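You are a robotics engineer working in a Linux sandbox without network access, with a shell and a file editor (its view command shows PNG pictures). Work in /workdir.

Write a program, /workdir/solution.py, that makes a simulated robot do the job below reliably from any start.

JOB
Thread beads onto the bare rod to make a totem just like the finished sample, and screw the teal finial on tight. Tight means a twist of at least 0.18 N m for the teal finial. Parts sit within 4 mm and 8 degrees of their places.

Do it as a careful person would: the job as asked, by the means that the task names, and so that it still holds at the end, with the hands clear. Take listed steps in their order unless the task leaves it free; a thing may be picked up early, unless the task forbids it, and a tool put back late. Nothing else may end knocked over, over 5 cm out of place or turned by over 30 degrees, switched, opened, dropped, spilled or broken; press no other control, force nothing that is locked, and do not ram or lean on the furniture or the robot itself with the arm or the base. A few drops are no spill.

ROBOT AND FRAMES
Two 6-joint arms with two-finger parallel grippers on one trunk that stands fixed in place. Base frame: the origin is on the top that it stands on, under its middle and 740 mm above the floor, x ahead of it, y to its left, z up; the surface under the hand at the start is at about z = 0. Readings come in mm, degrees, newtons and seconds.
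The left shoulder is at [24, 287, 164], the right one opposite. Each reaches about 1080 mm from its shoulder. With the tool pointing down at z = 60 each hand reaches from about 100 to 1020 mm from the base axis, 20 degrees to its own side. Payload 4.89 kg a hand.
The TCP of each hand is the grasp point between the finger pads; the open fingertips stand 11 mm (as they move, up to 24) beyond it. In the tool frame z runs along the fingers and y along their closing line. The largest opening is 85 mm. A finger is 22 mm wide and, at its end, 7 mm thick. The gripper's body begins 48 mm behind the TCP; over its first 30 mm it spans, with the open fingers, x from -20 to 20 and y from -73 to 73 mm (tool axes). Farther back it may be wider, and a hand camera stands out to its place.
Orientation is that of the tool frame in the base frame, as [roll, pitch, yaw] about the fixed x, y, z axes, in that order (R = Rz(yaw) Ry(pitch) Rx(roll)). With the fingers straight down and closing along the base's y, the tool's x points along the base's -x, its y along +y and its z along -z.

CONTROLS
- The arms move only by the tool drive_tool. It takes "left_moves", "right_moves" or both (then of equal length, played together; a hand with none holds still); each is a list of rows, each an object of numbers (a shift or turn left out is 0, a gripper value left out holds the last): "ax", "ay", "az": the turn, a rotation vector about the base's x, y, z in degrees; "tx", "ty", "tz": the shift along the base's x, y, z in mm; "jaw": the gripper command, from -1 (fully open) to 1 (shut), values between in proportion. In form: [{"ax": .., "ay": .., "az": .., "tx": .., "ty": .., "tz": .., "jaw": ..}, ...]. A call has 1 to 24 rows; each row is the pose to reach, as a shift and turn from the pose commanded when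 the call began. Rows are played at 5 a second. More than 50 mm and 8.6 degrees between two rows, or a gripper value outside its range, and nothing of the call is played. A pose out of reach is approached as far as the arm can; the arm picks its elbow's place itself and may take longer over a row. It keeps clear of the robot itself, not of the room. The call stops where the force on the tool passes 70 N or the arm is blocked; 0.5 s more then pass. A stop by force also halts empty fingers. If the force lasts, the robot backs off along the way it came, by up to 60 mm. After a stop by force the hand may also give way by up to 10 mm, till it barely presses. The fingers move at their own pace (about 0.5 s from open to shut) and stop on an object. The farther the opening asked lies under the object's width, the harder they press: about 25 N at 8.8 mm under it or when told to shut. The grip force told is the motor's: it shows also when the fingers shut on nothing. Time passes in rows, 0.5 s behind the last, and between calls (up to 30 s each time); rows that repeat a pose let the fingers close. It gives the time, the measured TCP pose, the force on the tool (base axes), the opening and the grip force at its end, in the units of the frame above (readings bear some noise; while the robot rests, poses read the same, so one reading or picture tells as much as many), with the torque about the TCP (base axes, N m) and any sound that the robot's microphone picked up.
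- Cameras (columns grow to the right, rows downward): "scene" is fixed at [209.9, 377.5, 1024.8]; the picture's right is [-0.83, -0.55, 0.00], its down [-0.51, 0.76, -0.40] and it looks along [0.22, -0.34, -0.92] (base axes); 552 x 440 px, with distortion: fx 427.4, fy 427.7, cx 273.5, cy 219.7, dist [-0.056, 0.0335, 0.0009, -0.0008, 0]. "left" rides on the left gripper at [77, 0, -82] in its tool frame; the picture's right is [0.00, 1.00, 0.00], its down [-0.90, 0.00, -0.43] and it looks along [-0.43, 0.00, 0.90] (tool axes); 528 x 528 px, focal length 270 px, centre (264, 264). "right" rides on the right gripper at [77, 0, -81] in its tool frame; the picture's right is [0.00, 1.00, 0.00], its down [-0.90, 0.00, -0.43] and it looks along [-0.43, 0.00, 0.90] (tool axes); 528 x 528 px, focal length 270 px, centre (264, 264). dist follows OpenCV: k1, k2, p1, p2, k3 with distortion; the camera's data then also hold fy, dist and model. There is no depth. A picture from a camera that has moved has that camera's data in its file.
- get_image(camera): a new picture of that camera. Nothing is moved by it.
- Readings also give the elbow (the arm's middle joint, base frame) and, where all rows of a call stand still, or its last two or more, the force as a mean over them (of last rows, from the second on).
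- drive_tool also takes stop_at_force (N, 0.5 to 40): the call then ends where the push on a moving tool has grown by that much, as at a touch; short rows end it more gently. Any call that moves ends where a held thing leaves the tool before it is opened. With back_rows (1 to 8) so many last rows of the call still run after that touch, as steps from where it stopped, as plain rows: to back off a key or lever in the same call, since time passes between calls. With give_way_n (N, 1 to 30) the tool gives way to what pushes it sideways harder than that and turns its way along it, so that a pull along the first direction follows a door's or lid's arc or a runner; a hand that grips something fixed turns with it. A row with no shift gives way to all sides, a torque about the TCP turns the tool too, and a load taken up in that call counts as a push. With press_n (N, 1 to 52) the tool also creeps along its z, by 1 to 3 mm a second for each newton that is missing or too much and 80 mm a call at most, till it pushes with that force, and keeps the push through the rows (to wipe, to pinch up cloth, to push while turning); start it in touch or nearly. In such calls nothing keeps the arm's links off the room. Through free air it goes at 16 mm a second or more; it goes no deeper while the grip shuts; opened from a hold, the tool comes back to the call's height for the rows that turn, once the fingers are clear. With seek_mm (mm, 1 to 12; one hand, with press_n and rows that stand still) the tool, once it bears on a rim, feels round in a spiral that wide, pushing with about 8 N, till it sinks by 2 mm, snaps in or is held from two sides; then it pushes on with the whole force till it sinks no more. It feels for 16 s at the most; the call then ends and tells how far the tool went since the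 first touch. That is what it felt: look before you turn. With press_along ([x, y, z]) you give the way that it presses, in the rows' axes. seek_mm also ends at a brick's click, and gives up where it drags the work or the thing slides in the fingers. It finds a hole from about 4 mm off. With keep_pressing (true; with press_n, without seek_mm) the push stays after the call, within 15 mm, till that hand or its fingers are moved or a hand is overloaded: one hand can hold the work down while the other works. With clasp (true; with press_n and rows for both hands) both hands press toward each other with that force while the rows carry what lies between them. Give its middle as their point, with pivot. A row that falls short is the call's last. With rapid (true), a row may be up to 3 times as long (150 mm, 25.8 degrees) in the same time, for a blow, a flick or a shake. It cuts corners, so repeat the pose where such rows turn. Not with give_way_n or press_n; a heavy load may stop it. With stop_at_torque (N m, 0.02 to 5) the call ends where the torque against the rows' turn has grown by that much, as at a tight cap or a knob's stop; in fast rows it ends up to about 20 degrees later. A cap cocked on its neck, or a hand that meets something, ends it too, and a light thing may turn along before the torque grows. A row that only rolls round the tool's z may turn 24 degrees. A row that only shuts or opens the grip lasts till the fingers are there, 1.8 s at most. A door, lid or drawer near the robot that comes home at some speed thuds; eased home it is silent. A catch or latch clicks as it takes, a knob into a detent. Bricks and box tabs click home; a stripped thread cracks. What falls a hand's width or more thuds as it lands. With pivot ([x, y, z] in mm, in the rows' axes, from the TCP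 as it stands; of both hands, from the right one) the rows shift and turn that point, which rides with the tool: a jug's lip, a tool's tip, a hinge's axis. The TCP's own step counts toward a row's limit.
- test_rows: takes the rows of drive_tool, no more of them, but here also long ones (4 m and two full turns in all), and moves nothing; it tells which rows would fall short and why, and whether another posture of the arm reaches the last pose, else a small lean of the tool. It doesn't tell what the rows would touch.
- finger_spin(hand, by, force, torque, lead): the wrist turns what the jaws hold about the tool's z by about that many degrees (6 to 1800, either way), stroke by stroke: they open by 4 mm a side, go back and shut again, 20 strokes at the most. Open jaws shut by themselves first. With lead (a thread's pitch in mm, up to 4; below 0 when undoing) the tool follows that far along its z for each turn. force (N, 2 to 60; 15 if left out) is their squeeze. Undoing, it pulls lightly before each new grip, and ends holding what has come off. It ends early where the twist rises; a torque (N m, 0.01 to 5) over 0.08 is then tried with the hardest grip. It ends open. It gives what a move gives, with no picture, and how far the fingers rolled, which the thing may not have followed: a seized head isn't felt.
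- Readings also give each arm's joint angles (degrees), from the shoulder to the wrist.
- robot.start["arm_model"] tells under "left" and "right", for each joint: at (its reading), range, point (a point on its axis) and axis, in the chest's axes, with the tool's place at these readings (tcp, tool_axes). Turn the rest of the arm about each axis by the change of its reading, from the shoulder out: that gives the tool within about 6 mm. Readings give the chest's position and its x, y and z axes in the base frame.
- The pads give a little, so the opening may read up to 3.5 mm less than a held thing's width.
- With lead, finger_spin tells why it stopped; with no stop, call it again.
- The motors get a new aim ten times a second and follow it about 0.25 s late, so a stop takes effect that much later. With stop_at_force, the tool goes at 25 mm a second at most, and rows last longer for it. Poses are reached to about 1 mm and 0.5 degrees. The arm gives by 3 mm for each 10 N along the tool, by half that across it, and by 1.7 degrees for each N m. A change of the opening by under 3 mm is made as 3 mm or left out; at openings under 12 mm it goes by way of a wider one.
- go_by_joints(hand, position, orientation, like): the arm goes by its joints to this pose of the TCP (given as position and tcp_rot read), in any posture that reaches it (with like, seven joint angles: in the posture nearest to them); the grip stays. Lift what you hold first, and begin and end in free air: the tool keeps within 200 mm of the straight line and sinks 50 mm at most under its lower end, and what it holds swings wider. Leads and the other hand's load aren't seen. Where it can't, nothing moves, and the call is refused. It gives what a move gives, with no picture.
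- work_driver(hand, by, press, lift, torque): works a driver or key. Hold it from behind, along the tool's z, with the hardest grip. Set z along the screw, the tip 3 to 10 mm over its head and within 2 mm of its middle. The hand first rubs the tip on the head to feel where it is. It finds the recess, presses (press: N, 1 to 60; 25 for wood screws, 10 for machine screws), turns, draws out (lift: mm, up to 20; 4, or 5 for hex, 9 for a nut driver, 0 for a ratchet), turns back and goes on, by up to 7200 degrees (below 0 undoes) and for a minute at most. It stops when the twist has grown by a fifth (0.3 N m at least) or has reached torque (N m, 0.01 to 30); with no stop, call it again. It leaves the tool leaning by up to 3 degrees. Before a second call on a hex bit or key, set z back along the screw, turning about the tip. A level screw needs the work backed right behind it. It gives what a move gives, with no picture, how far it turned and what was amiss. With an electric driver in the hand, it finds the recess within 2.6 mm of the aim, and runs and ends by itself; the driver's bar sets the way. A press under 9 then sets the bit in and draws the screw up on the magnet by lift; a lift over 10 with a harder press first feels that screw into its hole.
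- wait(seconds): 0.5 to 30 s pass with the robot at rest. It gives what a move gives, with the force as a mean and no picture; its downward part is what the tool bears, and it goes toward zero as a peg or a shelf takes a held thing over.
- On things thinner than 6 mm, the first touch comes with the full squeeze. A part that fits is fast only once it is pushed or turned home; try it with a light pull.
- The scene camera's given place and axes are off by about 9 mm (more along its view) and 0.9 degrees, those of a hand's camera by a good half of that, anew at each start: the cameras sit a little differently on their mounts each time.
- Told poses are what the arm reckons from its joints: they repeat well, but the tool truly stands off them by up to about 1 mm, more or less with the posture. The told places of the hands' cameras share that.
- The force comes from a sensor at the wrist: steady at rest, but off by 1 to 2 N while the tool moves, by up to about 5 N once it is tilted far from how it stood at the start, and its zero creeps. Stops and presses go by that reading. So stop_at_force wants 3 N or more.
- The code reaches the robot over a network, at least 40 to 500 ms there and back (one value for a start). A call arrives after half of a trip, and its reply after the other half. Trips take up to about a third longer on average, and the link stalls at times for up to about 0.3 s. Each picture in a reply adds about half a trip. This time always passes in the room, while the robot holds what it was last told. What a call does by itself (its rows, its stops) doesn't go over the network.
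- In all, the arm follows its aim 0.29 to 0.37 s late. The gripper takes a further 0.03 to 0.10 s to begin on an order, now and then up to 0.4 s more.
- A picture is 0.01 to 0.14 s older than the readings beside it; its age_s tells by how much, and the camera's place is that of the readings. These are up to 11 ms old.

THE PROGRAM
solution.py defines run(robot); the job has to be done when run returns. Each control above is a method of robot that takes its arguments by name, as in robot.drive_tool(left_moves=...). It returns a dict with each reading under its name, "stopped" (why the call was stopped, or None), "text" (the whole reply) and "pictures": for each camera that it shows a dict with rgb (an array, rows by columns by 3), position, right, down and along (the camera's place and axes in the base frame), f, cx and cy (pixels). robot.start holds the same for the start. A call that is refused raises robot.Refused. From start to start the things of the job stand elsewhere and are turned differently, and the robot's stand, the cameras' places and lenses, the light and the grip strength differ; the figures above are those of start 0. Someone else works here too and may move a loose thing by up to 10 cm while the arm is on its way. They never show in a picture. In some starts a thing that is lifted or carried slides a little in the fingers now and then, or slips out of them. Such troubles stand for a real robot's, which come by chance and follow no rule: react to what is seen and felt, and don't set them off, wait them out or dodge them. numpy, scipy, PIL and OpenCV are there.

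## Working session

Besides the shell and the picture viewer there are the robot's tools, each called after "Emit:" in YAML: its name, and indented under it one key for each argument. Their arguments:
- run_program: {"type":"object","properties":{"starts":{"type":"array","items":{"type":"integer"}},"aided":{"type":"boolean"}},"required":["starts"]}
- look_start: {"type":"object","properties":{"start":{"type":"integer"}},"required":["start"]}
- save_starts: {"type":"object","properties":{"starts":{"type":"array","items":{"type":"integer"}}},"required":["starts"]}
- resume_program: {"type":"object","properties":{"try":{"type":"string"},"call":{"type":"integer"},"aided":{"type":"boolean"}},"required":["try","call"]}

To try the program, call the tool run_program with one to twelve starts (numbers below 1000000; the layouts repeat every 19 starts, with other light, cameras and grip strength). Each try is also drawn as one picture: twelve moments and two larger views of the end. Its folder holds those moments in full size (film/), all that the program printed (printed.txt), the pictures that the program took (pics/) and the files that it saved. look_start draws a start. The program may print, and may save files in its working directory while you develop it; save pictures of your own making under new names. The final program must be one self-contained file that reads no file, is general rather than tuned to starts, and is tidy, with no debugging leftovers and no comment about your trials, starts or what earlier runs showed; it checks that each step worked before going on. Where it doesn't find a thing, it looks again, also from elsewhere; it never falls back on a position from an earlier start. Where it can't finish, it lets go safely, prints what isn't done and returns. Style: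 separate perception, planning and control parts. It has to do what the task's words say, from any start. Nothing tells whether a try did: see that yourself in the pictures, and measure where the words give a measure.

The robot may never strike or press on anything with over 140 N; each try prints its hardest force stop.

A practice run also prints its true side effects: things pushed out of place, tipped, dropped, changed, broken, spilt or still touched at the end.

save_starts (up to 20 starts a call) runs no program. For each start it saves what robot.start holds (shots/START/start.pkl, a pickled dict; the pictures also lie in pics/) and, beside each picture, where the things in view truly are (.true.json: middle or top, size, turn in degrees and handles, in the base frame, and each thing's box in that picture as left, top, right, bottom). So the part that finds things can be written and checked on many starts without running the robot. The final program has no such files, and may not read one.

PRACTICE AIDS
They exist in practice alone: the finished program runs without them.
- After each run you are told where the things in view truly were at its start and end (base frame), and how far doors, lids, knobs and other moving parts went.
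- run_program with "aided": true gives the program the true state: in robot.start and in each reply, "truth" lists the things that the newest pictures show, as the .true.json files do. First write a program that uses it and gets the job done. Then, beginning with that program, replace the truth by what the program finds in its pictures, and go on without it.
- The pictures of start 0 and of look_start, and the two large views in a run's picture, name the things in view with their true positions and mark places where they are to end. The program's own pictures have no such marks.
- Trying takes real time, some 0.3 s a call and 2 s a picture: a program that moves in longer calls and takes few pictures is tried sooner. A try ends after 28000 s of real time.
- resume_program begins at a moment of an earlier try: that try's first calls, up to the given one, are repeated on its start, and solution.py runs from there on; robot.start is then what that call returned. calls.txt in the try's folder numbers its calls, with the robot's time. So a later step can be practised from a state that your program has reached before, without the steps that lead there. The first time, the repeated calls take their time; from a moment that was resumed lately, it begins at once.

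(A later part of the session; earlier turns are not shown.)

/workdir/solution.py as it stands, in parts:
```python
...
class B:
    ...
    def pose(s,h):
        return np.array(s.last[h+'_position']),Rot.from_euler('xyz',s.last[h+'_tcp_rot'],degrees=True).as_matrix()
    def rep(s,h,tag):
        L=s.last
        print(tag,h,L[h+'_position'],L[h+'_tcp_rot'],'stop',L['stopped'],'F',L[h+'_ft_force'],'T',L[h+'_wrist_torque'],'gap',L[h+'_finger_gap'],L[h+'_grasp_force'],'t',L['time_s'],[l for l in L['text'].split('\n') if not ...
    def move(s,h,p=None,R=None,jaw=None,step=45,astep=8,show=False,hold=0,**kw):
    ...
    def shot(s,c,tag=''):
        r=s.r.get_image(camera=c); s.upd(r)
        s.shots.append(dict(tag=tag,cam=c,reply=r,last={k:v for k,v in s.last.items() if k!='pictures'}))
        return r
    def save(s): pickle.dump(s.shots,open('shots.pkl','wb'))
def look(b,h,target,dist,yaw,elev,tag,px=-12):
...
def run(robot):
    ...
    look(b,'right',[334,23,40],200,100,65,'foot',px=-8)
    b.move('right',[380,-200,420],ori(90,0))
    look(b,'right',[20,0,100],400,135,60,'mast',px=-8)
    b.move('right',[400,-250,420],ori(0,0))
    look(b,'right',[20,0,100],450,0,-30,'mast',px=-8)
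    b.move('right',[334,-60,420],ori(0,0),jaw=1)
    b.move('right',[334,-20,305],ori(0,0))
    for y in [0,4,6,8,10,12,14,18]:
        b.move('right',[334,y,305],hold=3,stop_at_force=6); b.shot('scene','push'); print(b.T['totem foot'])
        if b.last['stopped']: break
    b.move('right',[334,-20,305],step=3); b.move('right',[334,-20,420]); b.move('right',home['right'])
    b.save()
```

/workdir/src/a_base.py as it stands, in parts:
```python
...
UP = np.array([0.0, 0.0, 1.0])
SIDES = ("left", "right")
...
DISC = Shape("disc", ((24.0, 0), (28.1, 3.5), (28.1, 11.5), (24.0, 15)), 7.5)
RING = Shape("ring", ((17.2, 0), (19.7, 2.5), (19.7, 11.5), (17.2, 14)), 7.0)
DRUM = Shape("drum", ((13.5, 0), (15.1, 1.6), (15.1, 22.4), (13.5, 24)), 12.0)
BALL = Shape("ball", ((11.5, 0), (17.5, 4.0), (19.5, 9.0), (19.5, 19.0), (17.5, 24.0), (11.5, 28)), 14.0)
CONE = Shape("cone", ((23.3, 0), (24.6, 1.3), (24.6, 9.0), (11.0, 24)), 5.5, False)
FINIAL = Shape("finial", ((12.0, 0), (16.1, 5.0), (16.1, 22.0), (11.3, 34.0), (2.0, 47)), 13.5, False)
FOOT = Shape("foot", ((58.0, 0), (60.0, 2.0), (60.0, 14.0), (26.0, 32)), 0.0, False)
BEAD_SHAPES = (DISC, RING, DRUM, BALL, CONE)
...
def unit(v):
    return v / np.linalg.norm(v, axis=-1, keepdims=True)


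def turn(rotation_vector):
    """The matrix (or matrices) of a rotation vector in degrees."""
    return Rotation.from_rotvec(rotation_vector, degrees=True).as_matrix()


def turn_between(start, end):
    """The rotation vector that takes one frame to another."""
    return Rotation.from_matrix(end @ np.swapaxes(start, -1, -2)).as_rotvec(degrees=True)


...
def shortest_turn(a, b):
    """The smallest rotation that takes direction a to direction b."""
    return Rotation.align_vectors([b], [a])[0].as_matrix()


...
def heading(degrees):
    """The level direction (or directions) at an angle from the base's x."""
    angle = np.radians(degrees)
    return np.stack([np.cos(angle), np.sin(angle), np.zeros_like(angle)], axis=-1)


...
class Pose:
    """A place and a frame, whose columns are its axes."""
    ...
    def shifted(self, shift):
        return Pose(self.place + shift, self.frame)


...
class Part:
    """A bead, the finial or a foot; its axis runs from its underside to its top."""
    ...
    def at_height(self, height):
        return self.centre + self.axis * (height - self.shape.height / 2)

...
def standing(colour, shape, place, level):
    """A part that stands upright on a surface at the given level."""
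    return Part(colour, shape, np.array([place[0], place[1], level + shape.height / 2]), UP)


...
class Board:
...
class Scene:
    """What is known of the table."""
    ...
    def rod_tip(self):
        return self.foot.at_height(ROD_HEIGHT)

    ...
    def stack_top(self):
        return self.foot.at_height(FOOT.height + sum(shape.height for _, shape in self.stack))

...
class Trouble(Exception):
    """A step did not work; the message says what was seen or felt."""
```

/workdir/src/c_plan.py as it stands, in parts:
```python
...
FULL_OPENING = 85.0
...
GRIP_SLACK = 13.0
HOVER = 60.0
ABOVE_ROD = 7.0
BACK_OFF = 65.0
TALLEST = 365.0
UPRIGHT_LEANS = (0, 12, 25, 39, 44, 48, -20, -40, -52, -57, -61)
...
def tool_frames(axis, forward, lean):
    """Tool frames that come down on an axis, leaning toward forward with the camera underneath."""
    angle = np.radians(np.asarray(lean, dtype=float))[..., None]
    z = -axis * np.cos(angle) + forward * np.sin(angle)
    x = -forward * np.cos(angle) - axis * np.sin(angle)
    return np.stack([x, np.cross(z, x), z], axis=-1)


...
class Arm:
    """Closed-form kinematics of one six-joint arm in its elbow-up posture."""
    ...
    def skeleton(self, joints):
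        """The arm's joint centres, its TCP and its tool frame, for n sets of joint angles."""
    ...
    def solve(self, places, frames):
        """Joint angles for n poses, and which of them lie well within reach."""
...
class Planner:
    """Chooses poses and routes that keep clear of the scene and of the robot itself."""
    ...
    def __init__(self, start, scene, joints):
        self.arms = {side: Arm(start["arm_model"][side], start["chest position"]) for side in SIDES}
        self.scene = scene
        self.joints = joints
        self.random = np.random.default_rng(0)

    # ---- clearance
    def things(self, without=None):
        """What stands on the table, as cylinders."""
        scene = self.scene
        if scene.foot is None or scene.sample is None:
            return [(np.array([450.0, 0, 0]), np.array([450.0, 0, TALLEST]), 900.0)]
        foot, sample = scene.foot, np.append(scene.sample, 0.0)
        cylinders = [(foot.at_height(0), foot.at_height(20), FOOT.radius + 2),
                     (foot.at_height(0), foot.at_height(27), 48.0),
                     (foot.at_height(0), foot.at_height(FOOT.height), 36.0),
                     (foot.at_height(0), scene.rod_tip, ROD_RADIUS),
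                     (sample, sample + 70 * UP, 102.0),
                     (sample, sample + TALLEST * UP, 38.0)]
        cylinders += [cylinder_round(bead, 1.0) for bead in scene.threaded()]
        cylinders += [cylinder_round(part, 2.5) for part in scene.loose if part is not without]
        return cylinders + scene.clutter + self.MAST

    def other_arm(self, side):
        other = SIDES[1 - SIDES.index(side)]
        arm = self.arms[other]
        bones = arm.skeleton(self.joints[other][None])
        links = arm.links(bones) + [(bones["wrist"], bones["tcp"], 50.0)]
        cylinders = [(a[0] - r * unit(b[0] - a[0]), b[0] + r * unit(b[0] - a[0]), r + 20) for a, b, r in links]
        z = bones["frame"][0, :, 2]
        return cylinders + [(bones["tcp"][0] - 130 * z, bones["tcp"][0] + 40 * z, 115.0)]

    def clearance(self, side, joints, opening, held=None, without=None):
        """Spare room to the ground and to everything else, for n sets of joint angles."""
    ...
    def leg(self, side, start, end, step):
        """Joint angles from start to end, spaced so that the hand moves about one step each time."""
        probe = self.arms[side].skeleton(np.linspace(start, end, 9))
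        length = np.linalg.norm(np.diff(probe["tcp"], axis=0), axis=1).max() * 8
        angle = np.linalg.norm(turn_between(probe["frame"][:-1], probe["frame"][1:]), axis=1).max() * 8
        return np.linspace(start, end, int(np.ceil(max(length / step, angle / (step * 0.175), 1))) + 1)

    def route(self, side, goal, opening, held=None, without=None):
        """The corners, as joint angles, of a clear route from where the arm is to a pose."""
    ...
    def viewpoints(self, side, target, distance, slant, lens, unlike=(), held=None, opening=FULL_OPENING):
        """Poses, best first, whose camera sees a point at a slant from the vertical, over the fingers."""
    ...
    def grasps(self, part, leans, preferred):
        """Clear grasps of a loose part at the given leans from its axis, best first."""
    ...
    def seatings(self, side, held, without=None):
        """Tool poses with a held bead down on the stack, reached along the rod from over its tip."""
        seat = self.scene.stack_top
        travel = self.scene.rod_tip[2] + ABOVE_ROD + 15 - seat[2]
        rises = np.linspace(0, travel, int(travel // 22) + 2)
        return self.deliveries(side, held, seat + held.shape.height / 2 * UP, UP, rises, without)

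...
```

```bash
cd /workdir/src; cat > d_hands.py <<'EOF'
# =====================================================================================
# Control: moving the hands, and the steps of the job
# =====================================================================================


class Slipped(Trouble):
    """A held part has left the fingers."""


class Hands:
    """Turns poses into rows for the robot and keeps track of its readings."""
    ROWS_PER_CALL = 24
    ROW_SHIFT = 44.0
    ROW_TURN = 7.7

    def __init__(self, robot):
        self.robot = robot
        self.joints = {}
        self.opening = dict.fromkeys(SIDES, FULL_OPENING)
        self.held = dict.fromkeys(SIDES)
        self.take_in(robot.start)
        self.aim = {side: self.pose(side) for side in SIDES}

    def take_in(self, reading):
        self.reading = reading
        for side in SIDES:
            self.joints[side] = np.array(reading[f"{side}_joint angles"])[Arm.MOVING]

    def pose(self, side):
        frame = Rotation.from_euler("xyz", self.reading[f"{side}_tcp_rot"], degrees=True).as_matrix()
        return Pose(np.array(self.reading[f"{side}_position"], dtype=float), frame)

    def gap(self, side):
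        return self.reading[f"{side}_finger_gap"]

    def force(self, side):
        return np.array(self.reading.get(f"{side}_mean force", self.reading[f"{side}_ft_force"]), dtype=float)

    def holds(self, side, shape):
        return -5.0 < self.gap(side) - 2 * shape.radius < 3.5

    def rows(self, side, poses):
        """Rows for as many of the poses as one call can take."""
        aim, rows, before = self.aim[side], [], np.zeros(3)
        for pose in poses[:self.ROWS_PER_CALL]:
            rotation = turn_between(aim.frame, pose.frame)
            if rows and np.linalg.norm(rotation - before) > self.ROW_TURN + 0.8:
                break
            values = np.concatenate([pose.place - aim.place, rotation, [1 - 2 * self.opening[side] / FULL_OPENING]])
            rows.append(dict(zip(("tx", "ty", "tz", "ax", "ay", "az", "jaw"), map(float, values))))
            before = rotation
        return rows

    def play(self, side, poses, **options):
        """Moves through closely spaced poses; tells whether a touch that was asked for ended the move."""
        while poses:
            rows = self.rows(side, poses)
            self.take_in(self.robot.drive_tool(**{f"{side}_moves": rows}, **options))
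            goal, poses = poses[len(rows) - 1], poses[len(rows):]
            pose, stopped = self.pose(side), self.reading["stopped"]
            short = (np.linalg.norm(pose.place - goal.place) > 5
                     or np.linalg.norm(turn_between(pose.frame, goal.frame)) > 3)
            self.aim[side] = pose if stopped or short or "press_n" in options else goal
            held = self.held[side]
            if held is not None and self.gap(side) < held.shape.height - 5:
                self.held[side] = None
                raise Slipped(f"the {held.name} has left the {side} hand")
            if stopped and options:
                return True
            if stopped or (short and "press_n" not in options):
                raise Trouble(f"the {side} hand fell short: {stopped or 'it did not reach the pose'}")
        return False

    def line(self, side, goal, step=ROW_SHIFT, settle=0, **options):
        """Moves straight to a pose and stays there for some rows."""
        start = self.aim[side]
        shift, rotation = goal.place - start.place, turn_between(start.frame, goal.frame)
        count = int(np.ceil(max(np.linalg.norm(shift) / step, np.linalg.norm(rotation) / self.ROW_TURN, 1)))
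        poses = [Pose(start.place + share * shift, turn(share * rotation) @ start.frame)
                 for share in np.arange(1, count + 1) / count]
        return self.play(side, poses + [goal] * settle, **options)

    def shift(self, side, shift, **options):
        return self.line(side, self.aim[side].shifted(shift), **options)

    def set_opening(self, side, opening):
        if opening > 0:
            self.held[side] = None
        self.opening[side] = min(opening, FULL_OPENING)
        self.play(side, [self.aim[side]] * 2)


EOF
cd ..; cat > aided_tail.py <<'EOF'
import pickle,time
ORDER=[('blue',DISC),('white',RING),('red',DRUM),('green',CONE),('yellow',BALL),('white',DISC),('black',RING),('green',DRUM),('orange',CONE),('blue',BALL),('yellow',DISC),('red',RING)]
SH={s.name:s for s in BEAD_SHAPES+(FINIAL,)}
LENS=np.array([77.,0,-82])
class Dev:
    def __init__(s,robot):
        s.robot=robot; s.H=Hands(robot); s.scene=Scene(); s.P=Planner(robot.start,s.scene,s.H.joints); s.T={}; s.shots=[]
        s.upd(robot.start)
    def upd(s,r):
        for t in r['truth']: s.T[t['name']]=t
        s.scene.loose[:]=[s.part(t) for n,t in s.T.items() if (n.endswith('bead') or n.endswith('finial')) and (n.split()[0],SH[n.split()[1]]) not in s.scene.stack and t['centre'][2]<50]
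    def part(s,t):
        c,sh=t['name'].split()[:2]; p=Part(c,SH[sh],np.array(t['centre']),UP)
        if t['tilt']==0 and t['centre'][2]<50: p.centre[2]=t['foot_top_z'][0]+p.shape.height/2
        return p
    def shot(s,c,tag,**kw):
        r=s.robot.get_image(camera=c); s.upd(r)
        s.shots.append(dict(tag=tag,cam=c,reply=r,last={k:v for k,v in s.H.reading.items() if k not in('pictures','truth')},**kw))
    def rep(s,h,tag):
        L=s.H.reading
        print(' ',tag,h,L[h+'_position'],'stop',str(L['stopped'])[:150],'F',np.round(s.H.force(h),1),'gap',L[h+'_finger_gap'],'t',L['time_s'],[l for l in L['text'].split('\n') if l.startswith('heard')])
    def go(s,h,goal,without=None,settle=1):
        H=s.H; t=time.time()
        op=H.opening[h] if H.held[h] is None else 2*H.held[h].shape.radius
        cs=s.P.route(h,goal,op,H.held[h],without); poses=[]
        for a,b in zip(cs,cs[1:]):
            q=s.P.leg(h,a,b,42.); poses+=[s.P.arms[h].pose(x) for x in q[1:]]+[s.P.arms[h].pose(b)]
        poses[-2:]=[goal]*(1+settle)
        t=time.time()-t
        H.play(h,poses); s.rep(h,'go %d legs %d rows %.1fs'%(len(cs)-1,len(poses),t))
    def park(s,h):
        m=1 if h=='left' else -1
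        s.go(h,Pose(np.array([380.,m*430,470]),tool_frames(UP,heading(-m*15.),0)),settle=0)
    def look(s,h,target,dist,slant,tag,unlike=(),**kw):
        v=s.P.viewpoints(h,np.array(target,float),dist,slant,LENS,unlike)
        if not v: print('no view',tag); return
        s.go(h,v[0][1],settle=2); s.shot(h,tag,**kw)
        return unit(np.array(target)-(v[0][1].place+v[0][1].frame@LENS))
    def survey(s):
        H=s.H
        for h in SIDES:
            p=H.pose(h); H.line(h,Pose(np.array([p.place[0],p.place[1],450]),p.frame))
        for h in SIDES: s.park(h)
        for h,m in (('left',1),('right',-1)):
            for x,y,z,yaw,lean in [(400,380,430,0,-10),(470,330,430,75,-5),(400,200,430,-80,5),(430,60,430,0,0),(330,130,430,-20,-28),(400,250,430,0,25)]:
                s.go(h,Pose(np.array([x,m*y,z],float),tool_frames(UP,heading(m*float(yaw)),lean)),settle=2); s.shot(h,'survey')
            s.park(h)
        sc=s.scene; T=s.T
        sc.foot=standing('brown',FOOT,T['totem foot']['centre'],12); sc.sample=np.array(T['finished sample totem']['centre'][:2])
        b=T.get('bead board'); sc.board=Board(np.array(b['centre'][:2]),b['yaw']+90) if b else Board(np.array([365.,40]),0.)
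        if 'orange t-shirt' in T:
            c=np.array(T['orange t-shirt']['centre'])*[1,1,0]; sc.clutter.append((c,c+135*UP,115.))
def run(robot):
    D=Dev(robot)
    try: job(D)
    finally: pickle.dump(D.shots,open('shots.pkl','wb'))
def job(D):
    H,P,sc=D.H,D.P,D.scene
    D.survey(); last='right'
    for z in (100,200,300): D.look('right',[*sc.sample,z],190,82,'sample')
    for kind in ORDER:
      for attempt in range(4):
       try:
        part=next(p for p in sc.loose if p.kind==kind); print('==',part.name,part.centre)
        t=time.time(); G=P.grasps(part,(39,44,48,-52,-57),39); t1=time.time()-t
        g=next(g for g in G if P.seatings(g.side,g.held,part)); h=g.side
        print('  grasps',len(G),'%.1f %.1f'%(t1,time.time()-t),h,'merit %.1f'%g.merit,'held',np.round(g.held.centre,1),np.round(g.held.axis,2),'z',np.round(g.pose.frame[:,2],2))
        if h!=last: D.park(last); last=h
        D.look(h,part.centre,170,45,'close',[g.pose.frame[:,2]],name=part.name)
        H.opening[h]=g.opening
        D.go(h,g.pose.shifted(HOVER*UP),settle=2); D.shot(h,'hover',name=part.name)
        now=next(p for p in sc.loose if p.kind==kind)
        if np.linalg.norm(now.centre-part.centre)>2: print('MOVED',now.centre); continue
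        H.line(h,g.pose.shifted(25*UP)); H.line(h,g.pose,step=6,settle=1,stop_at_force=6); D.rep(h,'down')
        H.set_opening(h,0); D.rep(h,'shut'); D.shot(h,'shut',name=part.name)
        if not H.holds(h,part.shape): print('MISSED'); H.set_opening(h,g.opening); H.shift(h,HOVER*UP); continue
        H.held[h]=g.held
        H.shift(h,HOVER*UP); D.shot(h,'lift',name=part.name)
        seat=P.seatings(h,g.held,next((p for p in sc.loose if p.kind==kind),None))[0]
        rise=sc.rod_tip[2]+ABOVE_ROD-sc.stack_top[2]
        D.go(h,seat.shifted(rise*UP),settle=2); D.shot(h,'over',name=part.name)
        t=D.T[part.name+' bead']; print('  over',t['centre'],t['tilt'],D.T['totem foot']['centre'])
        f0=H.force(h)
        hit=H.shift(h,-(ABOVE_ROD+part.shape.height+3)*UP,step=3,settle=2,stop_at_force=4); D.rep(h,'insert')
        if hit: H.play(h,[H.aim[h]]*3,press_n=8,seek_mm=5,press_along=[0,0,-1]); D.rep(h,'seek')
        here=H.aim[h]; low=Pose(np.array([*here.place[:2],seat.place[2]+5]),here.frame)
        if low.place[2]<here.place[2]: H.line(h,low,step=10,settle=2,stop_at_force=8); D.rep(h,'slide')
        H.line(h,low.shifted(-8*UP),step=1,stop_at_force=4); D.rep(h,'seat %.1f'%seat.place[2])
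        H.set_opening(h,2*part.shape.radius+GRIP_SLACK); D.rep(h,'open'); sc.stack.append(kind)
        H.shift(h,-BACK_OFF*seat.frame[:,2],step=20); D.shot(h,'seated',name=part.name)
        t=D.T[part.name+' bead']; print('  seated',t['centre'],t['tilt'],D.T['totem foot'])
        break
       except Slipped as e:
        print('SLIP',e,H.reading['stopped'],H.reading['text'][-200:]); H.set_opening(h,85); H.shift(h,-40*H.aim[h].frame[:,2]); D.park(h); D.shot('scene','slip'); D.shot('left','slip'); D.shot('right','slip'); print(D.T[part.name+' bead'])
    part=next(p for p in sc.loose if p.shape is FINIAL)
    g=P.grasps(part,(0,),0)[0]; h=g.side
    if h!=last: D.park(last)
    D.look(h,part.centre,170,45,'close',name=part.name)
    part=next(p for p in sc.loose if p.shape is FINIAL); g=[g for g in P.grasps(part,(0,),0) if g.side==h][0]
    H.opening[h]=g.opening; print(g.held)
    D.go(h,g.pose.shifted(HOVER*UP),settle=2); D.shot(h,'hover',name=part.name)
    H.line(h,g.pose,step=6,settle=1,stop_at_force=6); H.set_opening(h,0); D.rep(h,'shut'); D.shot(h,'shut',name=part.name); H.held[h]=g.held
    H.shift(h,HOVER*UP); D.shot(h,'lift',name=part.name)
    seat=P.seatings(h,g.held)[0]; rise=sc.rod_tip[2]+ABOVE_ROD-sc.stack_top[2]
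    D.go(h,seat.shifted(rise*UP),settle=2); D.shot(h,'over',name=part.name); print(D.T['teal finial'])
    H.shift(h,-(ABOVE_ROD+12)*UP,step=1,stop_at_force=4); D.rep(h,'touch'); D.shot(h,'on',name=part.name); print(D.T['teal finial'])
    H.held[h]=None
    for i in range(4):
        H.take_in(D.robot.finger_spin(hand=h,by=720,force=20,torque=0.25,lead=1.25)); H.aim[h]=H.pose(h); H.opening[h]=H.gap(h)
        D.rep(h,'spin'); print(H.reading['text'].split('chest axes')[1][55:],H.reading[h+'_wrist_torque']); D.shot(h,'spin'); print(D.T['teal finial'],D.T['totem foot'])
    H.set_opening(h,60); H.shift(h,70*UP); D.park(h); D.shot('scene','end')
EOF
cat src/a_base.py src/c_plan.py src/d_hands.py aided_tail.py > solution.py; python3 -m py_compile solution.py
```

```text
(no output)
```

Emit:
run_program:
  starts: [4,12]
  aided: true

```text
start 4: the program crashed; ended at 3 s after 2 calls; force stops 0; side effects: none; picture: runs/005_start4/film.png
truly, at the start (base frame, mm): totem foot middle [365.0, 74.0, 155.0], turned -90.0 degrees; blue disc bead middle [507.0, 261.0, 20.0], turned -63.0 degrees; white ring bead middle [486.0, 11.0, 19.0], turned -164.0 degrees; red drum bead middle [269.0, 28.0, 24.0], turned -178.0 degrees; green cone bead middle [172.0, -262.0, 12.0], turned 154.0 degrees; yellow ball bead middle [496.0, 377.0, 26.0], turned 34.0 degrees; white disc bead middle [378.0, -53.0, 20.0], turned -90.0 degrees; black ring bead middle [468.0, 188.0, 19.0], turned 101.0 degrees; green drum bead middle [458.0, -77.0, 24.0], turned -35.0 degrees; orange cone bead middle [365.0, 289.0, 24.0], turned -90.0 degrees; blue ball bead middle [299.0, -32.0, 26.0], turned -63.0 degrees; yellow disc bead middle [339.0, 203.0, 20.0], turned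 149.0 degrees; red ring bead middle [503.0, -198.0, 19.0], turned -94.0 degrees; teal finial middle [365.0, -141.0, 36.0], turned 90.0 degrees; finished sample totem middle [634.0, -122.0, 177.0], turned -67.0 degrees; blue drum bead middle [265.0, -141.0, 24.0], turned -90.0 degrees
truly, at the end (base frame, mm): totem foot middle [365.0, 74.0, 155.0], turned -90.0 degrees; blue disc bead middle [507.0, 261.0, 20.0], turned -63.0 degrees; white ring bead middle [486.0, 11.0, 19.0], turned -164.0 degrees; red drum bead middle [269.0, 28.0, 24.0], turned -178.0 degrees; green cone bead middle [172.0, -262.0, 12.0], turned 154.0 degrees; yellow ball bead middle [496.0, 377.0, 26.0], turned 34.0 degrees; white disc bead middle [378.0, -53.0, 20.0], turned -90.0 degrees; black ring bead middle [468.0, 188.0, 19.0], turned 101.0 degrees; green drum bead middle [458.0, -77.0, 24.0], turned -35.0 degrees; orange cone bead middle [365.0, 289.0, 24.0], turned -90.0 degrees; blue ball bead middle [299.0, -32.0, 26.0], turned -63.0 degrees; yellow disc bead middle [339.0, 203.0, 20.0], turned 149.0 degrees; red ring bead middle [503.0, -198.0, 19.0], turned -94.0 degrees; teal finial middle [365.0, -141.0, 36.0], turned 90.0 degrees; finished sample totem middle [634.0, -122.0, 177.0], turned -67.0 degrees
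Traceback (most recent call last):
  File "solution.py", line 766, in run
    try: job(D)
         ~~~^^^
  File "solution.py", line 770, in job
    D.survey(); last='right'
    ~~~~~~~~^^
  File "solution.py", line 754, in survey
    for h in SIDES: s.park(h)
                    ~~~~~~^^^
  File "solution.py", line 744, in park
    s.go(h,Pose(np.array([380.,m*430,470]),tool_frames(UP,heading(-m*15.),0)),settle=0)
    ~~~~^^^^^^^^^^^^^^^^^^^^^^^^^^^^^^^^^^^^^^^^^^^^^^^^^^^^^^^^^^^^^^^^^^^^^^^^^^^^^^^
  File "solution.py", line 736, in go
    cs=s.P.route(h,goal,op,H.held[h],without); poses=[]
  File "solution.py", line 488, in route
    raise Trouble(f"no clear route for the {side} hand")
<run_path>.Trouble: no clear route for the left hand

start 12: the program crashed; ended at 3 s after 2 calls; force stops 0; side effects: none; picture: runs/005_start12/film.png
truly, at the start (base frame, mm): totem foot middle [324.0, 122.0, 155.0], turned -169.0 degrees; blue disc bead middle [406.0, 320.0, 20.0], turned -126.0 degrees; white ring bead middle [467.0, 163.0, 19.0], turned 178.0 degrees; red drum bead middle [155.0, 161.0, 12.0], turned -120.0 degrees; green cone bead middle [181.0, -110.0, 24.0], turned 0.0 degrees; yellow ball bead middle [283.0, 434.0, 26.0], turned 120.0 degrees; white disc bead middle [457.0, 9.0, 20.0], turned -20.0 degrees; black ring bead middle [468.0, 244.0, 19.0], turned -176.0 degrees; green drum bead middle [390.0, -30.0, 24.0], turned 166.0 degrees; orange cone bead middle [322.0, 326.0, 24.0], turned -163.0 degrees; blue ball bead middle [195.0, 68.0, 26.0], turned -146.0 degrees; yellow disc bead middle [320.0, 7.0, 20.0], turned 80.0 degrees; red ring bead middle [466.0, -174.0, 19.0], turned -43.0 degrees; teal finial middle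 [339.0, -85.0, 36.0], turned 90.0 degrees; green ball bead middle [237.0, 345.0, 26.0], turned -90.0 degrees; finished sample totem middle [599.0, -67.0, 177.0], turned -83.0 degrees
truly, at the end (base frame, mm): totem foot middle [324.0, 122.0, 155.0], turned -169.0 degrees; blue disc bead middle [406.0, 320.0, 20.0], turned -126.0 degrees; white ring bead middle [467.0, 163.0, 19.0], turned 178.0 degrees; red drum bead middle [155.0, 161.0, 12.0], turned -120.0 degrees; green cone bead middle [181.0, -110.0, 24.0], turned 0.0 degrees; yellow ball bead middle [283.0, 434.0, 26.0], turned 120.0 degrees; white disc bead middle [457.0, 9.0, 20.0], turned -20.0 degrees; black ring bead middle [468.0, 244.0, 19.0], turned -176.0 degrees; green drum bead middle [390.0, -30.0, 24.0], turned 166.0 degrees; orange cone bead middle [322.0, 326.0, 24.0], turned -163.0 degrees; blue ball bead middle [195.0, 68.0, 26.0], turned -146.0 degrees; yellow disc bead middle [320.0, 7.0, 20.0], turned 80.0 degrees; red ring bead middle [466.0, -174.0, 19.0], turned -43.0 degrees; teal finial middle [339.0, -85.0, 36.0], turned 90.0 degrees; finished sample totem middle [599.0, -67.0, 177.0], turned -83.0 degrees
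Traceback (most recent call last):
  File "solution.py", line 766, in run
    try: job(D)
         ~~~^^^
  File "solution.py", line 770, in job
    D.survey(); last='right'
    ~~~~~~~~^^
  File "solution.py", line 754, in survey
    for h in SIDES: s.park(h)
                    ~~~~~~^^^
  File "solution.py", line 744, in park
    s.go(h,Pose(np.array([380.,m*430,470]),tool_frames(UP,heading(-m*15.),0)),settle=0)
    ~~~~^^^^^^^^^^^^^^^^^^^^^^^^^^^^^^^^^^^^^^^^^^^^^^^^^^^^^^^^^^^^^^^^^^^^^^^^^^^^^^^
  File "solution.py", line 736, in go
    cs=s.P.route(h,goal,op,H.held[h],without); poses=[]
  File "solution.py", line 488, in route
    raise Trouble(f"no clear route for the {side} hand")
<run_path>.Trouble: no clear route for the left hand
```

```bash
cd /workdir; python3 - <<'EOF'
s=open('src/c_plan.py').read()
s=s.replace("return [(np.array([450.0, 0, 0]), np.array([450.0, 0, TALLEST]), 900.0)]","return [(np.array([530.0, y, 0]), np.array([530.0, y, TALLEST]), 290.0) for y in range(-400, 401, 200)]")
open('src/c_plan.py','w').write(s)
EOF
cat src/a_base.py src/c_plan.py src/d_hands.py aided_tail.py > solution.py; cat > fake.py <<'EOF'
import pickle,json,sys
exec(open('solution.py').read())
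class Fake:
    def __init__(s,n):
        s.start=pickle.load(open(f'shots/{n}/start.pkl','rb')); T={}
        for c in ['scene','left','right']:
            for t in json.load(open(f'shots/{n}/pics/000_{c}.true.json'))['things']: T[t['name']]=t
        s.start['truth']=list(T.values()); s.r=dict(s.start)
        s.A={h:Arm(s.start['arm_model'][h],np.array(s.start['chest position'])) for h in SIDES}
    def get_image(s,camera): return s.r
    def drive_tool(s,left_moves=None,right_moves=None,**kw):
        h='left' if left_moves else 'right'; r=(left_moves or right_moves)[-1]; s.r=dict(s.r)
        p=np.array(s.r[h+'_position'])+[r['tx'],r['ty'],r['tz']]; R=turn([r['ax'],r['ay'],r['az']])@Rotation.from_euler('xyz',s.r[h+'_tcp_rot'],degrees=True).as_matrix()
        q=s.A[h].solve(p[None],R[None])[0][0]
        s.r[h+'_position']=np.round(p,1); s.r[h+'_tcp_rot']=Rotation.from_matrix(R).as_euler('xyz',degrees=True); s.r[h+'_joint angles']=np.insert(q,2,0); s.r[h+'_finger_gap']=50
        return s.r
Hands.holds=lambda *a:True
run(Fake(int(sys.argv[1])))
EOF
cd tmp; ln -sf ../shots; ln -sf ../solution.py; time python3 ../fake.py 4 2>&1 | grep -E '==|grasps|legs|Error|Trouble|Stop|view' | cut -c1-130 | head -70
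```

```text
  go 1 legs 7 rows 0.0s left [380. 430. 470.] stop None F [0. 0. 0.] gap 50 t 0.0 []
  go 1 legs 9 rows 0.0s right [ 380. -430.  470.] stop None F [0. 0. 0.] gap 50 t 0.0 []
  go 1 legs 5 rows 0.0s left [400. 380. 430.] stop None F [0. 0. 0.] gap 50 t 0.0 []
  go 1 legs 13 rows 0.0s left [470. 330. 430.] stop None F [0. 0. 0.] gap 50 t 0.0 []
  go 1 legs 24 rows 0.0s left [400. 200. 430.] stop None F [0. 0. 0.] gap 50 t 0.0 []
  go 1 legs 13 rows 0.0s left [430.  60. 430.] stop None F [0. 0. 0.] gap 50 t 0.0 []
  go 1 legs 7 rows 0.0s left [330. 130. 430.] stop None F [0. 0. 0.] gap 50 t 0.0 []
  go 1 legs 10 rows 0.0s left [400. 250. 430.] stop None F [0. 0. 0.] gap 50 t 0.0 []
  go 1 legs 5 rows 0.0s left [380. 430. 470.] stop None F [0. 0. 0.] gap 50 t 0.0 []
  go 1 legs 5 rows 0.0s right [ 400. -380.  430.] stop None F [0. 0. 0.] gap 50 t 0.0 []
  go 1 legs 13 rows 0.0s right [ 470. -330.  430.] stop None F [0. 0. 0.] gap 50 t 0.0 []
  go 1 legs 24 rows 0.0s right [ 400. -200.  430.] stop None F [0. 0. 0.] gap 50 t 0.0 []
  go 1 legs 13 rows 0.0s right [430. -60. 430.] stop None F [0. 0. 0.] gap 50 t 0.0 []
  go 1 legs 7 rows 0.0s right [ 330. -130.  430.] stop None F [0. 0. 0.] gap 50 t 0.0 []
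  go 1 legs 10 rows 0.0s right [ 400. -250.  430.] stop None F [0. 0. 0.] gap 50 t 0.0 []
  go 1 legs 5 rows 0.0s right [ 380. -430.  470.] stop None F [0. 0. 0.] gap 50 t 0.0 []
  go 2 legs 22 rows 0.2s right [ 551.4 -122.   165.3] stop None F [0. 0. 0.] gap 50 t 0.0 []
  go 1 legs 5 rows 0.0s right [ 551.4 -122.   265.3] stop None F [0. 0. 0.] gap 50 t 0.0 []
  go 1 legs 5 rows 0.0s right [ 551.4 -122.   365.3] stop None F [0. 0. 0.] gap 50 t 0.0 []
== blue disc [507.  261.   19.5]
  grasps 96 0.2 0.2 left merit 7.0 held [ 7.  -0.  15.7] [-0.63 -0.   -0.78] z [-0.22 -0.59 -0.78]
  go 2 legs 15 rows 0.1s right [ 380. -430.  470.] stop None F [0. 0. 0.] gap 50 t 0.0 []
  go 1 legs 15 rows 0.0s left [496.2 254.7 107.2] stop None F [0. 0. 0.] gap 50 t 0.0 []
  go 2 legs 28 rows 0.3s left [508.6 265.1  96.1] stop None F [0. 0. 0.] gap 50 t 0.0 []
  go 2 legs 14 rows 0.3s left [368.5  76.8 329.1] stop None F [0. 0. 0.] gap 50 t 0.0 []
== white ring [486.  11.  19.]
  grasps 53 0.2 0.2 left merit 8.9 held [ 7.  -0.  19.1] [-0.63  0.   -0.78] z [-0.55 -0.31 -0.78]
  go 1 legs 12 rows 0.0s left [482.8  23.1 106.7] stop None F [0. 0. 0.] gap 50 t 0.0 []
  go 1 legs 13 rows 0.0s left [491.8  14.3  98.3] stop None F [0. 0. 0.] gap 50 t 0.0 []
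  go 3 legs 14 rows 0.3s left [370.8  77.3 331.3] stop None F [0. 0. 0.] gap 50 t 0.0 []
== red drum [269.  28.  24.]
  grasps 90 0.1 0.2 left merit 6.4 held [ 3.  -0.  17.2] [-0.63 -0.   -0.78] z [ 0.59 -0.22 -0.78]
  go 3 legs 54 rows 2.4s left [265.8  16.  111.6] stop None F [0. 0. 0.] gap 50 t 0.0 []
  go 2 legs 18 rows 0.2s left [261.1  31.   99.1] stop None F [0. 0. 0.] gap 50 t 0.0 []
  go 3 legs 17 rows 0.4s left [356.7  72.6 332.1] stop None F [0. 0. 0.] gap 50 t 0.0 []
== green cone [ 172. -262.   12.]
StopIteration
real	0m5.998s
user	0m6.083s
sys	0m0.076s
```

```bash
cd /workdir; cat > t_plan.py <<'EOF'
import pickle,json,sys,time
exec(open('src/a_base.py').read()+open('src/c_plan.py').read())
SH={s.name:s for s in BEAD_SHAPES+(FINIAL,)}
def load(n):
    st=pickle.load(open(f'shots/{n}/start.pkl','rb')); T={}
    for c in ['scene','left','right']:
        for t in json.load(open(f'shots/{n}/pics/000_{c}.true.json'))['things']: T[t['name']]=t
    sc=Scene(); sc.foot=standing('brown',FOOT,T['totem foot']['centre'],12); sc.sample=np.array(T['finished sample totem']['centre'][:2])
    b=T.get('bead board'); sc.board=Board(np.array(b['centre'][:2]),b['yaw']+90) if b else None
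    for nm,t in T.items():
        if nm.endswith(('bead','finial')):
            p=Part(nm.split()[0],SH[nm.split()[1]],np.array(t['centre']),UP); p.true_tilt=t['tilt']
            if t['tilt']==0: p.centre[2]=t['foot_top_z'][0]+p.shape.height/2
            sc.loose.append(p)
    J={}; P=Planner(st,sc,J)
    for h,m in (('left',1),('right',-1)):
        J[h]=P.arms[h].solve(np.array([[380.,m*430,470]]),tool_frames(UP,heading(-m*15.),0)[None])[0][0]
    return sc,P
if __name__=='__main__':
  for n in range(19):
    sc,P=load(n)
    if sc.board is None: continue
    for p in sc.loose:
        if p.true_tilt or p.shape is FINIAL: continue
        G=P.grasps(p,(39,44,48,-52,-57),39)
        if len(G)<8: print(n,p.name,p.centre,len(G),len(P.grasps(p,UPRIGHT_LEANS,0)),sc.board)
EOF
python3 t_plan.py
```

```text
7 green cone [ 190. -254.   12.] 7 17 Board(centre=array([375.,  75.]), yaw=0.0)
8 blue ball [140.   3.  14.] 0 0 Board(centre=array([325.,  75.]), yaw=0.0)
```

```bash
cd /workdir; cat > t2.py <<'EOF'
from t_plan import *
sc,P=load(4); sc.board=Board(np.array([365.,40]),0.)
p=[p for p in sc.loose if p.name=='green cone'][0]
print(len(P.grasps(p,UPRIGHT_LEANS,0)))
for side in SIDES:
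  for lean in (39,-52,0):
    fr=tool_frames(UP,heading(np.arange(0,360,20.)),np.full(18,lean)); pl=p.at_height(5.5)-fr@np.array([7*np.sign(lean),0,17.])
    j,ok=P.arms[side].solve(pl,fr); g,t=P.clearance(side,j,62,without=p)
    print(side,lean); print(' ',' '.join('%4d'%x if o else '   -' for x,o in zip(t,ok))); print(' ',' '.join('%4d'%x if o else '   -' for x,o in zip(g,ok)))
EOF
python3 t2.py
```

```text
20
left 39
   -68  -86 -114 -111  -71    -    -  -29  -26  -27  -25  -24  -21  -25  -33  -40  -59  -62
     0    0    0   -3   -6    -    -   -1    0    0    0   -1   -6   -6   -6   -3    0    0
left -52
   -31  -30  -23  -34  -20    -    -  -60  -52  -60  -74 -114 -123    -    -    -  -38  -33
     0    0   -1   -7   -7    -    -    0    0    0    0    0   -3    -    -    -   -1    0
left 0
   -78  -78  -78  -78  -78    -    -  -78  -78  -78  -78  -78  -78  -78  -78  -78  -78  -78
     3    3   -2   -6   -6    -    -   -2    3    3    3   -2   -6   -6   -6   -6   -2    3
right 39
     -    -    -    -    -    -    -  -11    -    -    -    1    0   35   43   33    -    -
     -    -    -    -    -    -    -   -1    -    -    -   -1   -6   -6   -6   -3    -    -
right -52
    33   29   11   11   31   23    6   -3    -    -    -    -    -    -    -    -  -25   20
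     0    0   -1   -7   -7   -7   -3    0    -    -    -    -    -    -    -    -   -1    0
right 0
     -    -    -    -    -    -    -    -    -    -    -    -    -    -    -    -    -    -
     -    -    -    -    -    -    -    -    -    -    -    -    -    -    -    -    -    -
```

```bash
cd /workdir; cat > t2.py <<'EOF'
from t_plan import *
sc,P=load(4); sc.board=Board(np.array([365.,40]),0.)
p=[p for p in sc.loose if p.name=='green cone'][0]
sc.stack+=[('blue',DISC),('white',RING),('red',DRUM)]
G=P.grasps(p,(39,44,48,-52,-57),39); print(len(G))
for g in G[:3]:
    print(g.side,g.held,len(P.seatings(g.side,g.held,p)))
    frames = turn(np.outer(np.arange(-180,180,20.), UP)) @ shortest_turn(g.held.axis, UP)
    for dz in (0,50,200):
        pl=sc.stack_top+(12+dz)*UP-frames@g.held.centre
        j,ok=P.arms[g.side].solve(pl,frames); gr,t=P.clearance(g.side,j,50,without=p)
        print(' ',' '.join('%5.1f'%x if o else '    -' for x,o in zip(t,ok)))
EOF
python3 t2.py
```

```text
12
right Part(colour='green', shape=Shape(name='cone', outline=((23.3, 0), (24.6, 1.3), (24.6, 9.0), (11.0, 24)), grip_height=5.5, reversible=False), centre=array([-2.54864131e+00, -2.13128624e-14,  1.50437591e+01]), axis=array([ 8.38670568e-01, -2.77555756e-17, -5.44639035e-01])) 12
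    8.4   8.4     -   8.4   8.4   8.4   8.4   7.0 -17.6 -51.5   8.4   8.4   8.4   8.4   8.4  -6.9 -24.4   2.3
   15.9  19.6     -  19.6  19.6  19.6  19.6   7.0 -16.8 -37.7  19.6  19.6  19.6  19.6  17.4  -0.9  -5.6   2.3
   15.9  20.5     -  20.5  20.5  20.5  20.5  20.5  20.5  20.5  20.5     -     - -42.1 -32.1  -4.0  -5.5   2.3
right Part(colour='green', shape=Shape(name='cone', outline=((23.3, 0), (24.6, 1.3), (24.6, 9.0), (11.0, 24)), grip_height=5.5, reversible=False), centre=array([-2.54864131e+00,  1.93237116e-14,  1.50437591e+01]), axis=array([ 8.38670568e-01,  1.38777878e-17, -5.44639035e-01])) 12
    8.4   8.4     -   8.4   8.4   8.4   8.4   7.0 -17.6 -51.5   8.4   8.4   8.4   8.4   8.4  -6.9 -24.4   2.3
   15.9  19.6     -  19.6  19.6  19.6  19.6   7.0 -16.8 -37.7  19.6  19.6  19.6  19.6  17.4  -0.9  -5.6   2.3
   15.9  20.5     -  20.5  20.5  20.5  20.5  20.5  20.5  20.5  20.5     -     - -42.1 -32.1  -4.0  -5.5   2.3
right Part(colour='green', shape=Shape(name='cone', outline=((23.3, 0), (24.6, 1.3), (24.6, 9.0), (11.0, 24)), grip_height=5.5, reversible=False), centre=array([-2.87793010e+00,  2.02996613e-14,  1.50821133e+01]), axis=array([ 0.78801075,  0.        , -0.61566148])) 16
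    8.5   8.5     -   8.5   8.5   8.5   8.5   8.5  -5.5 -41.7   8.5   8.5   8.5   8.5   8.5 -16.4  -4.3   8.5
   12.0  12.0     -  12.0  12.0  12.0  12.0  12.0  -1.9 -23.2  12.0  12.0  12.0  12.0  12.0   4.4   2.8  11.5
   20.5  20.5     -  20.5  20.5  20.5  20.5  20.5  20.5  20.5  20.5  20.5     - -28.1 -19.7   2.8   2.8  11.5
```

```bash
cd /workdir; python3 - <<'EOF'
s=open('src/c_plan.py').read()
s=s.replace("""        self.random = np.random.default_rng(0)
""","""        self.resting = joints
        self.random = np.random.default_rng(0)

    def rest_pose(self, side):
        outward = -self.arms[side].mirror
        return Pose(np.array([380.0, outward * 430, 470]), tool_frames(UP, heading(-outward * 15), 0))
""")
s=s.replace("""    def other_arm(self, side):
""","""    def other_arm(self, side):
        \"\"\"The other arm in its resting place, as cylinders.\"\"\"
""")
s=s.replace("arm.skeleton(self.joints[other][None])","arm.skeleton(self.resting[other][None])")
open('src/c_plan.py','w').write(s)
s=open('aided_tail.py').read()
s=s.replace("""        for h in SIDES: s.park(h)
""","""        for h in SIDES: s.park(h)
        s.P.resting=dict(H.joints)
""")
open('aided_tail.py','w').write(s)
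EOF
cat src/a_base.py src/c_plan.py src/d_hands.py aided_tail.py > solution.py; cd tmp; for n in 4 12; do python3 ../fake.py $n 2>&1 | grep -E '==|grasps|Error|Trouble|Stop|view' | cut -c1-130 | paste - - ; done
```

```text
== blue disc [507.  261.   19.5]	  grasps 96 0.2 0.2 left merit 7.0 held [ 7.  -0.  15.7] [-0.63 -0.   -0.78] z [-0.22 -0.59 -0.78]
== white ring [486.  11.  19.]	  grasps 103 0.1 0.2 left merit 8.9 held [ 7.  -0.  19.1] [-0.63  0.   -0.78] z [-0.55 -0.31 -0.78]
== red drum [269.  28.  24.]	  grasps 107 0.1 0.2 right merit 7.0 held [ 3.  -0.  17.2] [-0.63 -0.   -0.78] z [ 0.59 -0.22 -0.78]
== green cone [ 172. -262.   12.]	  grasps 12 0.1 0.2 right merit -1.5 held [-2.5 -0.  15. ] [ 0.84 -0.   -0.54] z [-0.79 -0.29 -0.54]
== yellow ball [496. 377.  26.]	  grasps 138 0.1 0.2 left merit 10.2 held [ 2.   0.  14.2] [-0.63  0.   -0.78] z [-0.11 -0.62 -0.78]
== white disc [378.  -53.   19.5]	  grasps 97 0.2 0.2 left merit 7.8 held [ 7.   0.  15.7] [-0.63 -0.   -0.78] z [-0.62 -0.11 -0.78]
== black ring [468. 188.  19.]	  grasps 112 0.2 0.2 left merit 8.7 held [ 7.  -0.  19.1] [-0.63  0.   -0.78] z [-0.4  -0.48 -0.78]
== green drum [458. -77.  24.]	  grasps 79 0.2 0.2 right merit 8.9 held [ 3.  -0.  17.2] [-0.63  0.   -0.78] z [ 0.11  0.62 -0.78]
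== orange cone [365. 289.  24.]	  grasps 112 0.1 0.2 right merit 5.3 held [ 3.9 -0.  14. ] [-0.63  0.   -0.78] z [-0.59  0.22 -0.78]
== blue ball [299. -32.  26.]	  grasps 153 0.2 0.2 right merit 11.9 held [ 2.   0.  14.2] [-0.63  0.   -0.78] z [-0.55  0.31 -0.78]
== yellow disc [339.  203.   19.5]	  grasps 112 0.2 0.2 right merit 7.8 held [ 7.   0.  15.7] [-0.63 -0.   -0.78] z [-0.62 -0.11 -0.78]
Trouble: no clear route for the right hand	
== blue disc [406.  320.   19.5]	  grasps 103 0.2 0.2 left merit 6.4 held [ 7.   0.  15.7] [-0.63  0.   -0.78] z [-0.4  -0.48 -0.78]
== white ring [467. 163.  19.]	  grasps 110 0.1 0.2 left merit 9.0 held [ 7.  -0.  19.1] [-0.63  0.   -0.78] z [-0.4  -0.48 -0.78]
== red drum [155. 161.  12.]	  grasps 55 0.1 0.2 left merit 9.3 held [ 3.   0.  17.2] [-0.63  0.   -0.78] z [-0.59 -0.22 -0.78]
== green cone [ 181. -110.   24.]	  grasps 126 0.2 0.2 left merit 6.8 held [ 3.9  0.  13.5] [-0.63 -0.   -0.78] z [-0.62  0.11 -0.78]
== yellow ball [283. 434.  26.]	  grasps 81 0.1 0.2 left merit 7.9 held [ 2.   0.  14.2] [-0.63  0.   -0.78] z [-0.55  0.31 -0.78]
== white disc [457.    9.   19.5]	  grasps 44 0.1 0.2 right merit 5.2 held [ 7.   0.  15.7] [-0.63 -0.   -0.78] z [ 0.62  0.11 -0.78]
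== black ring [468. 244.  19.]	  grasps 99 0.2 0.2 right merit 7.5 held [ 7.  -0.  19.1] [-0.63  0.   -0.78] z [ 0.11  0.62 -0.78]
Trouble: no clear route for the right hand	
```

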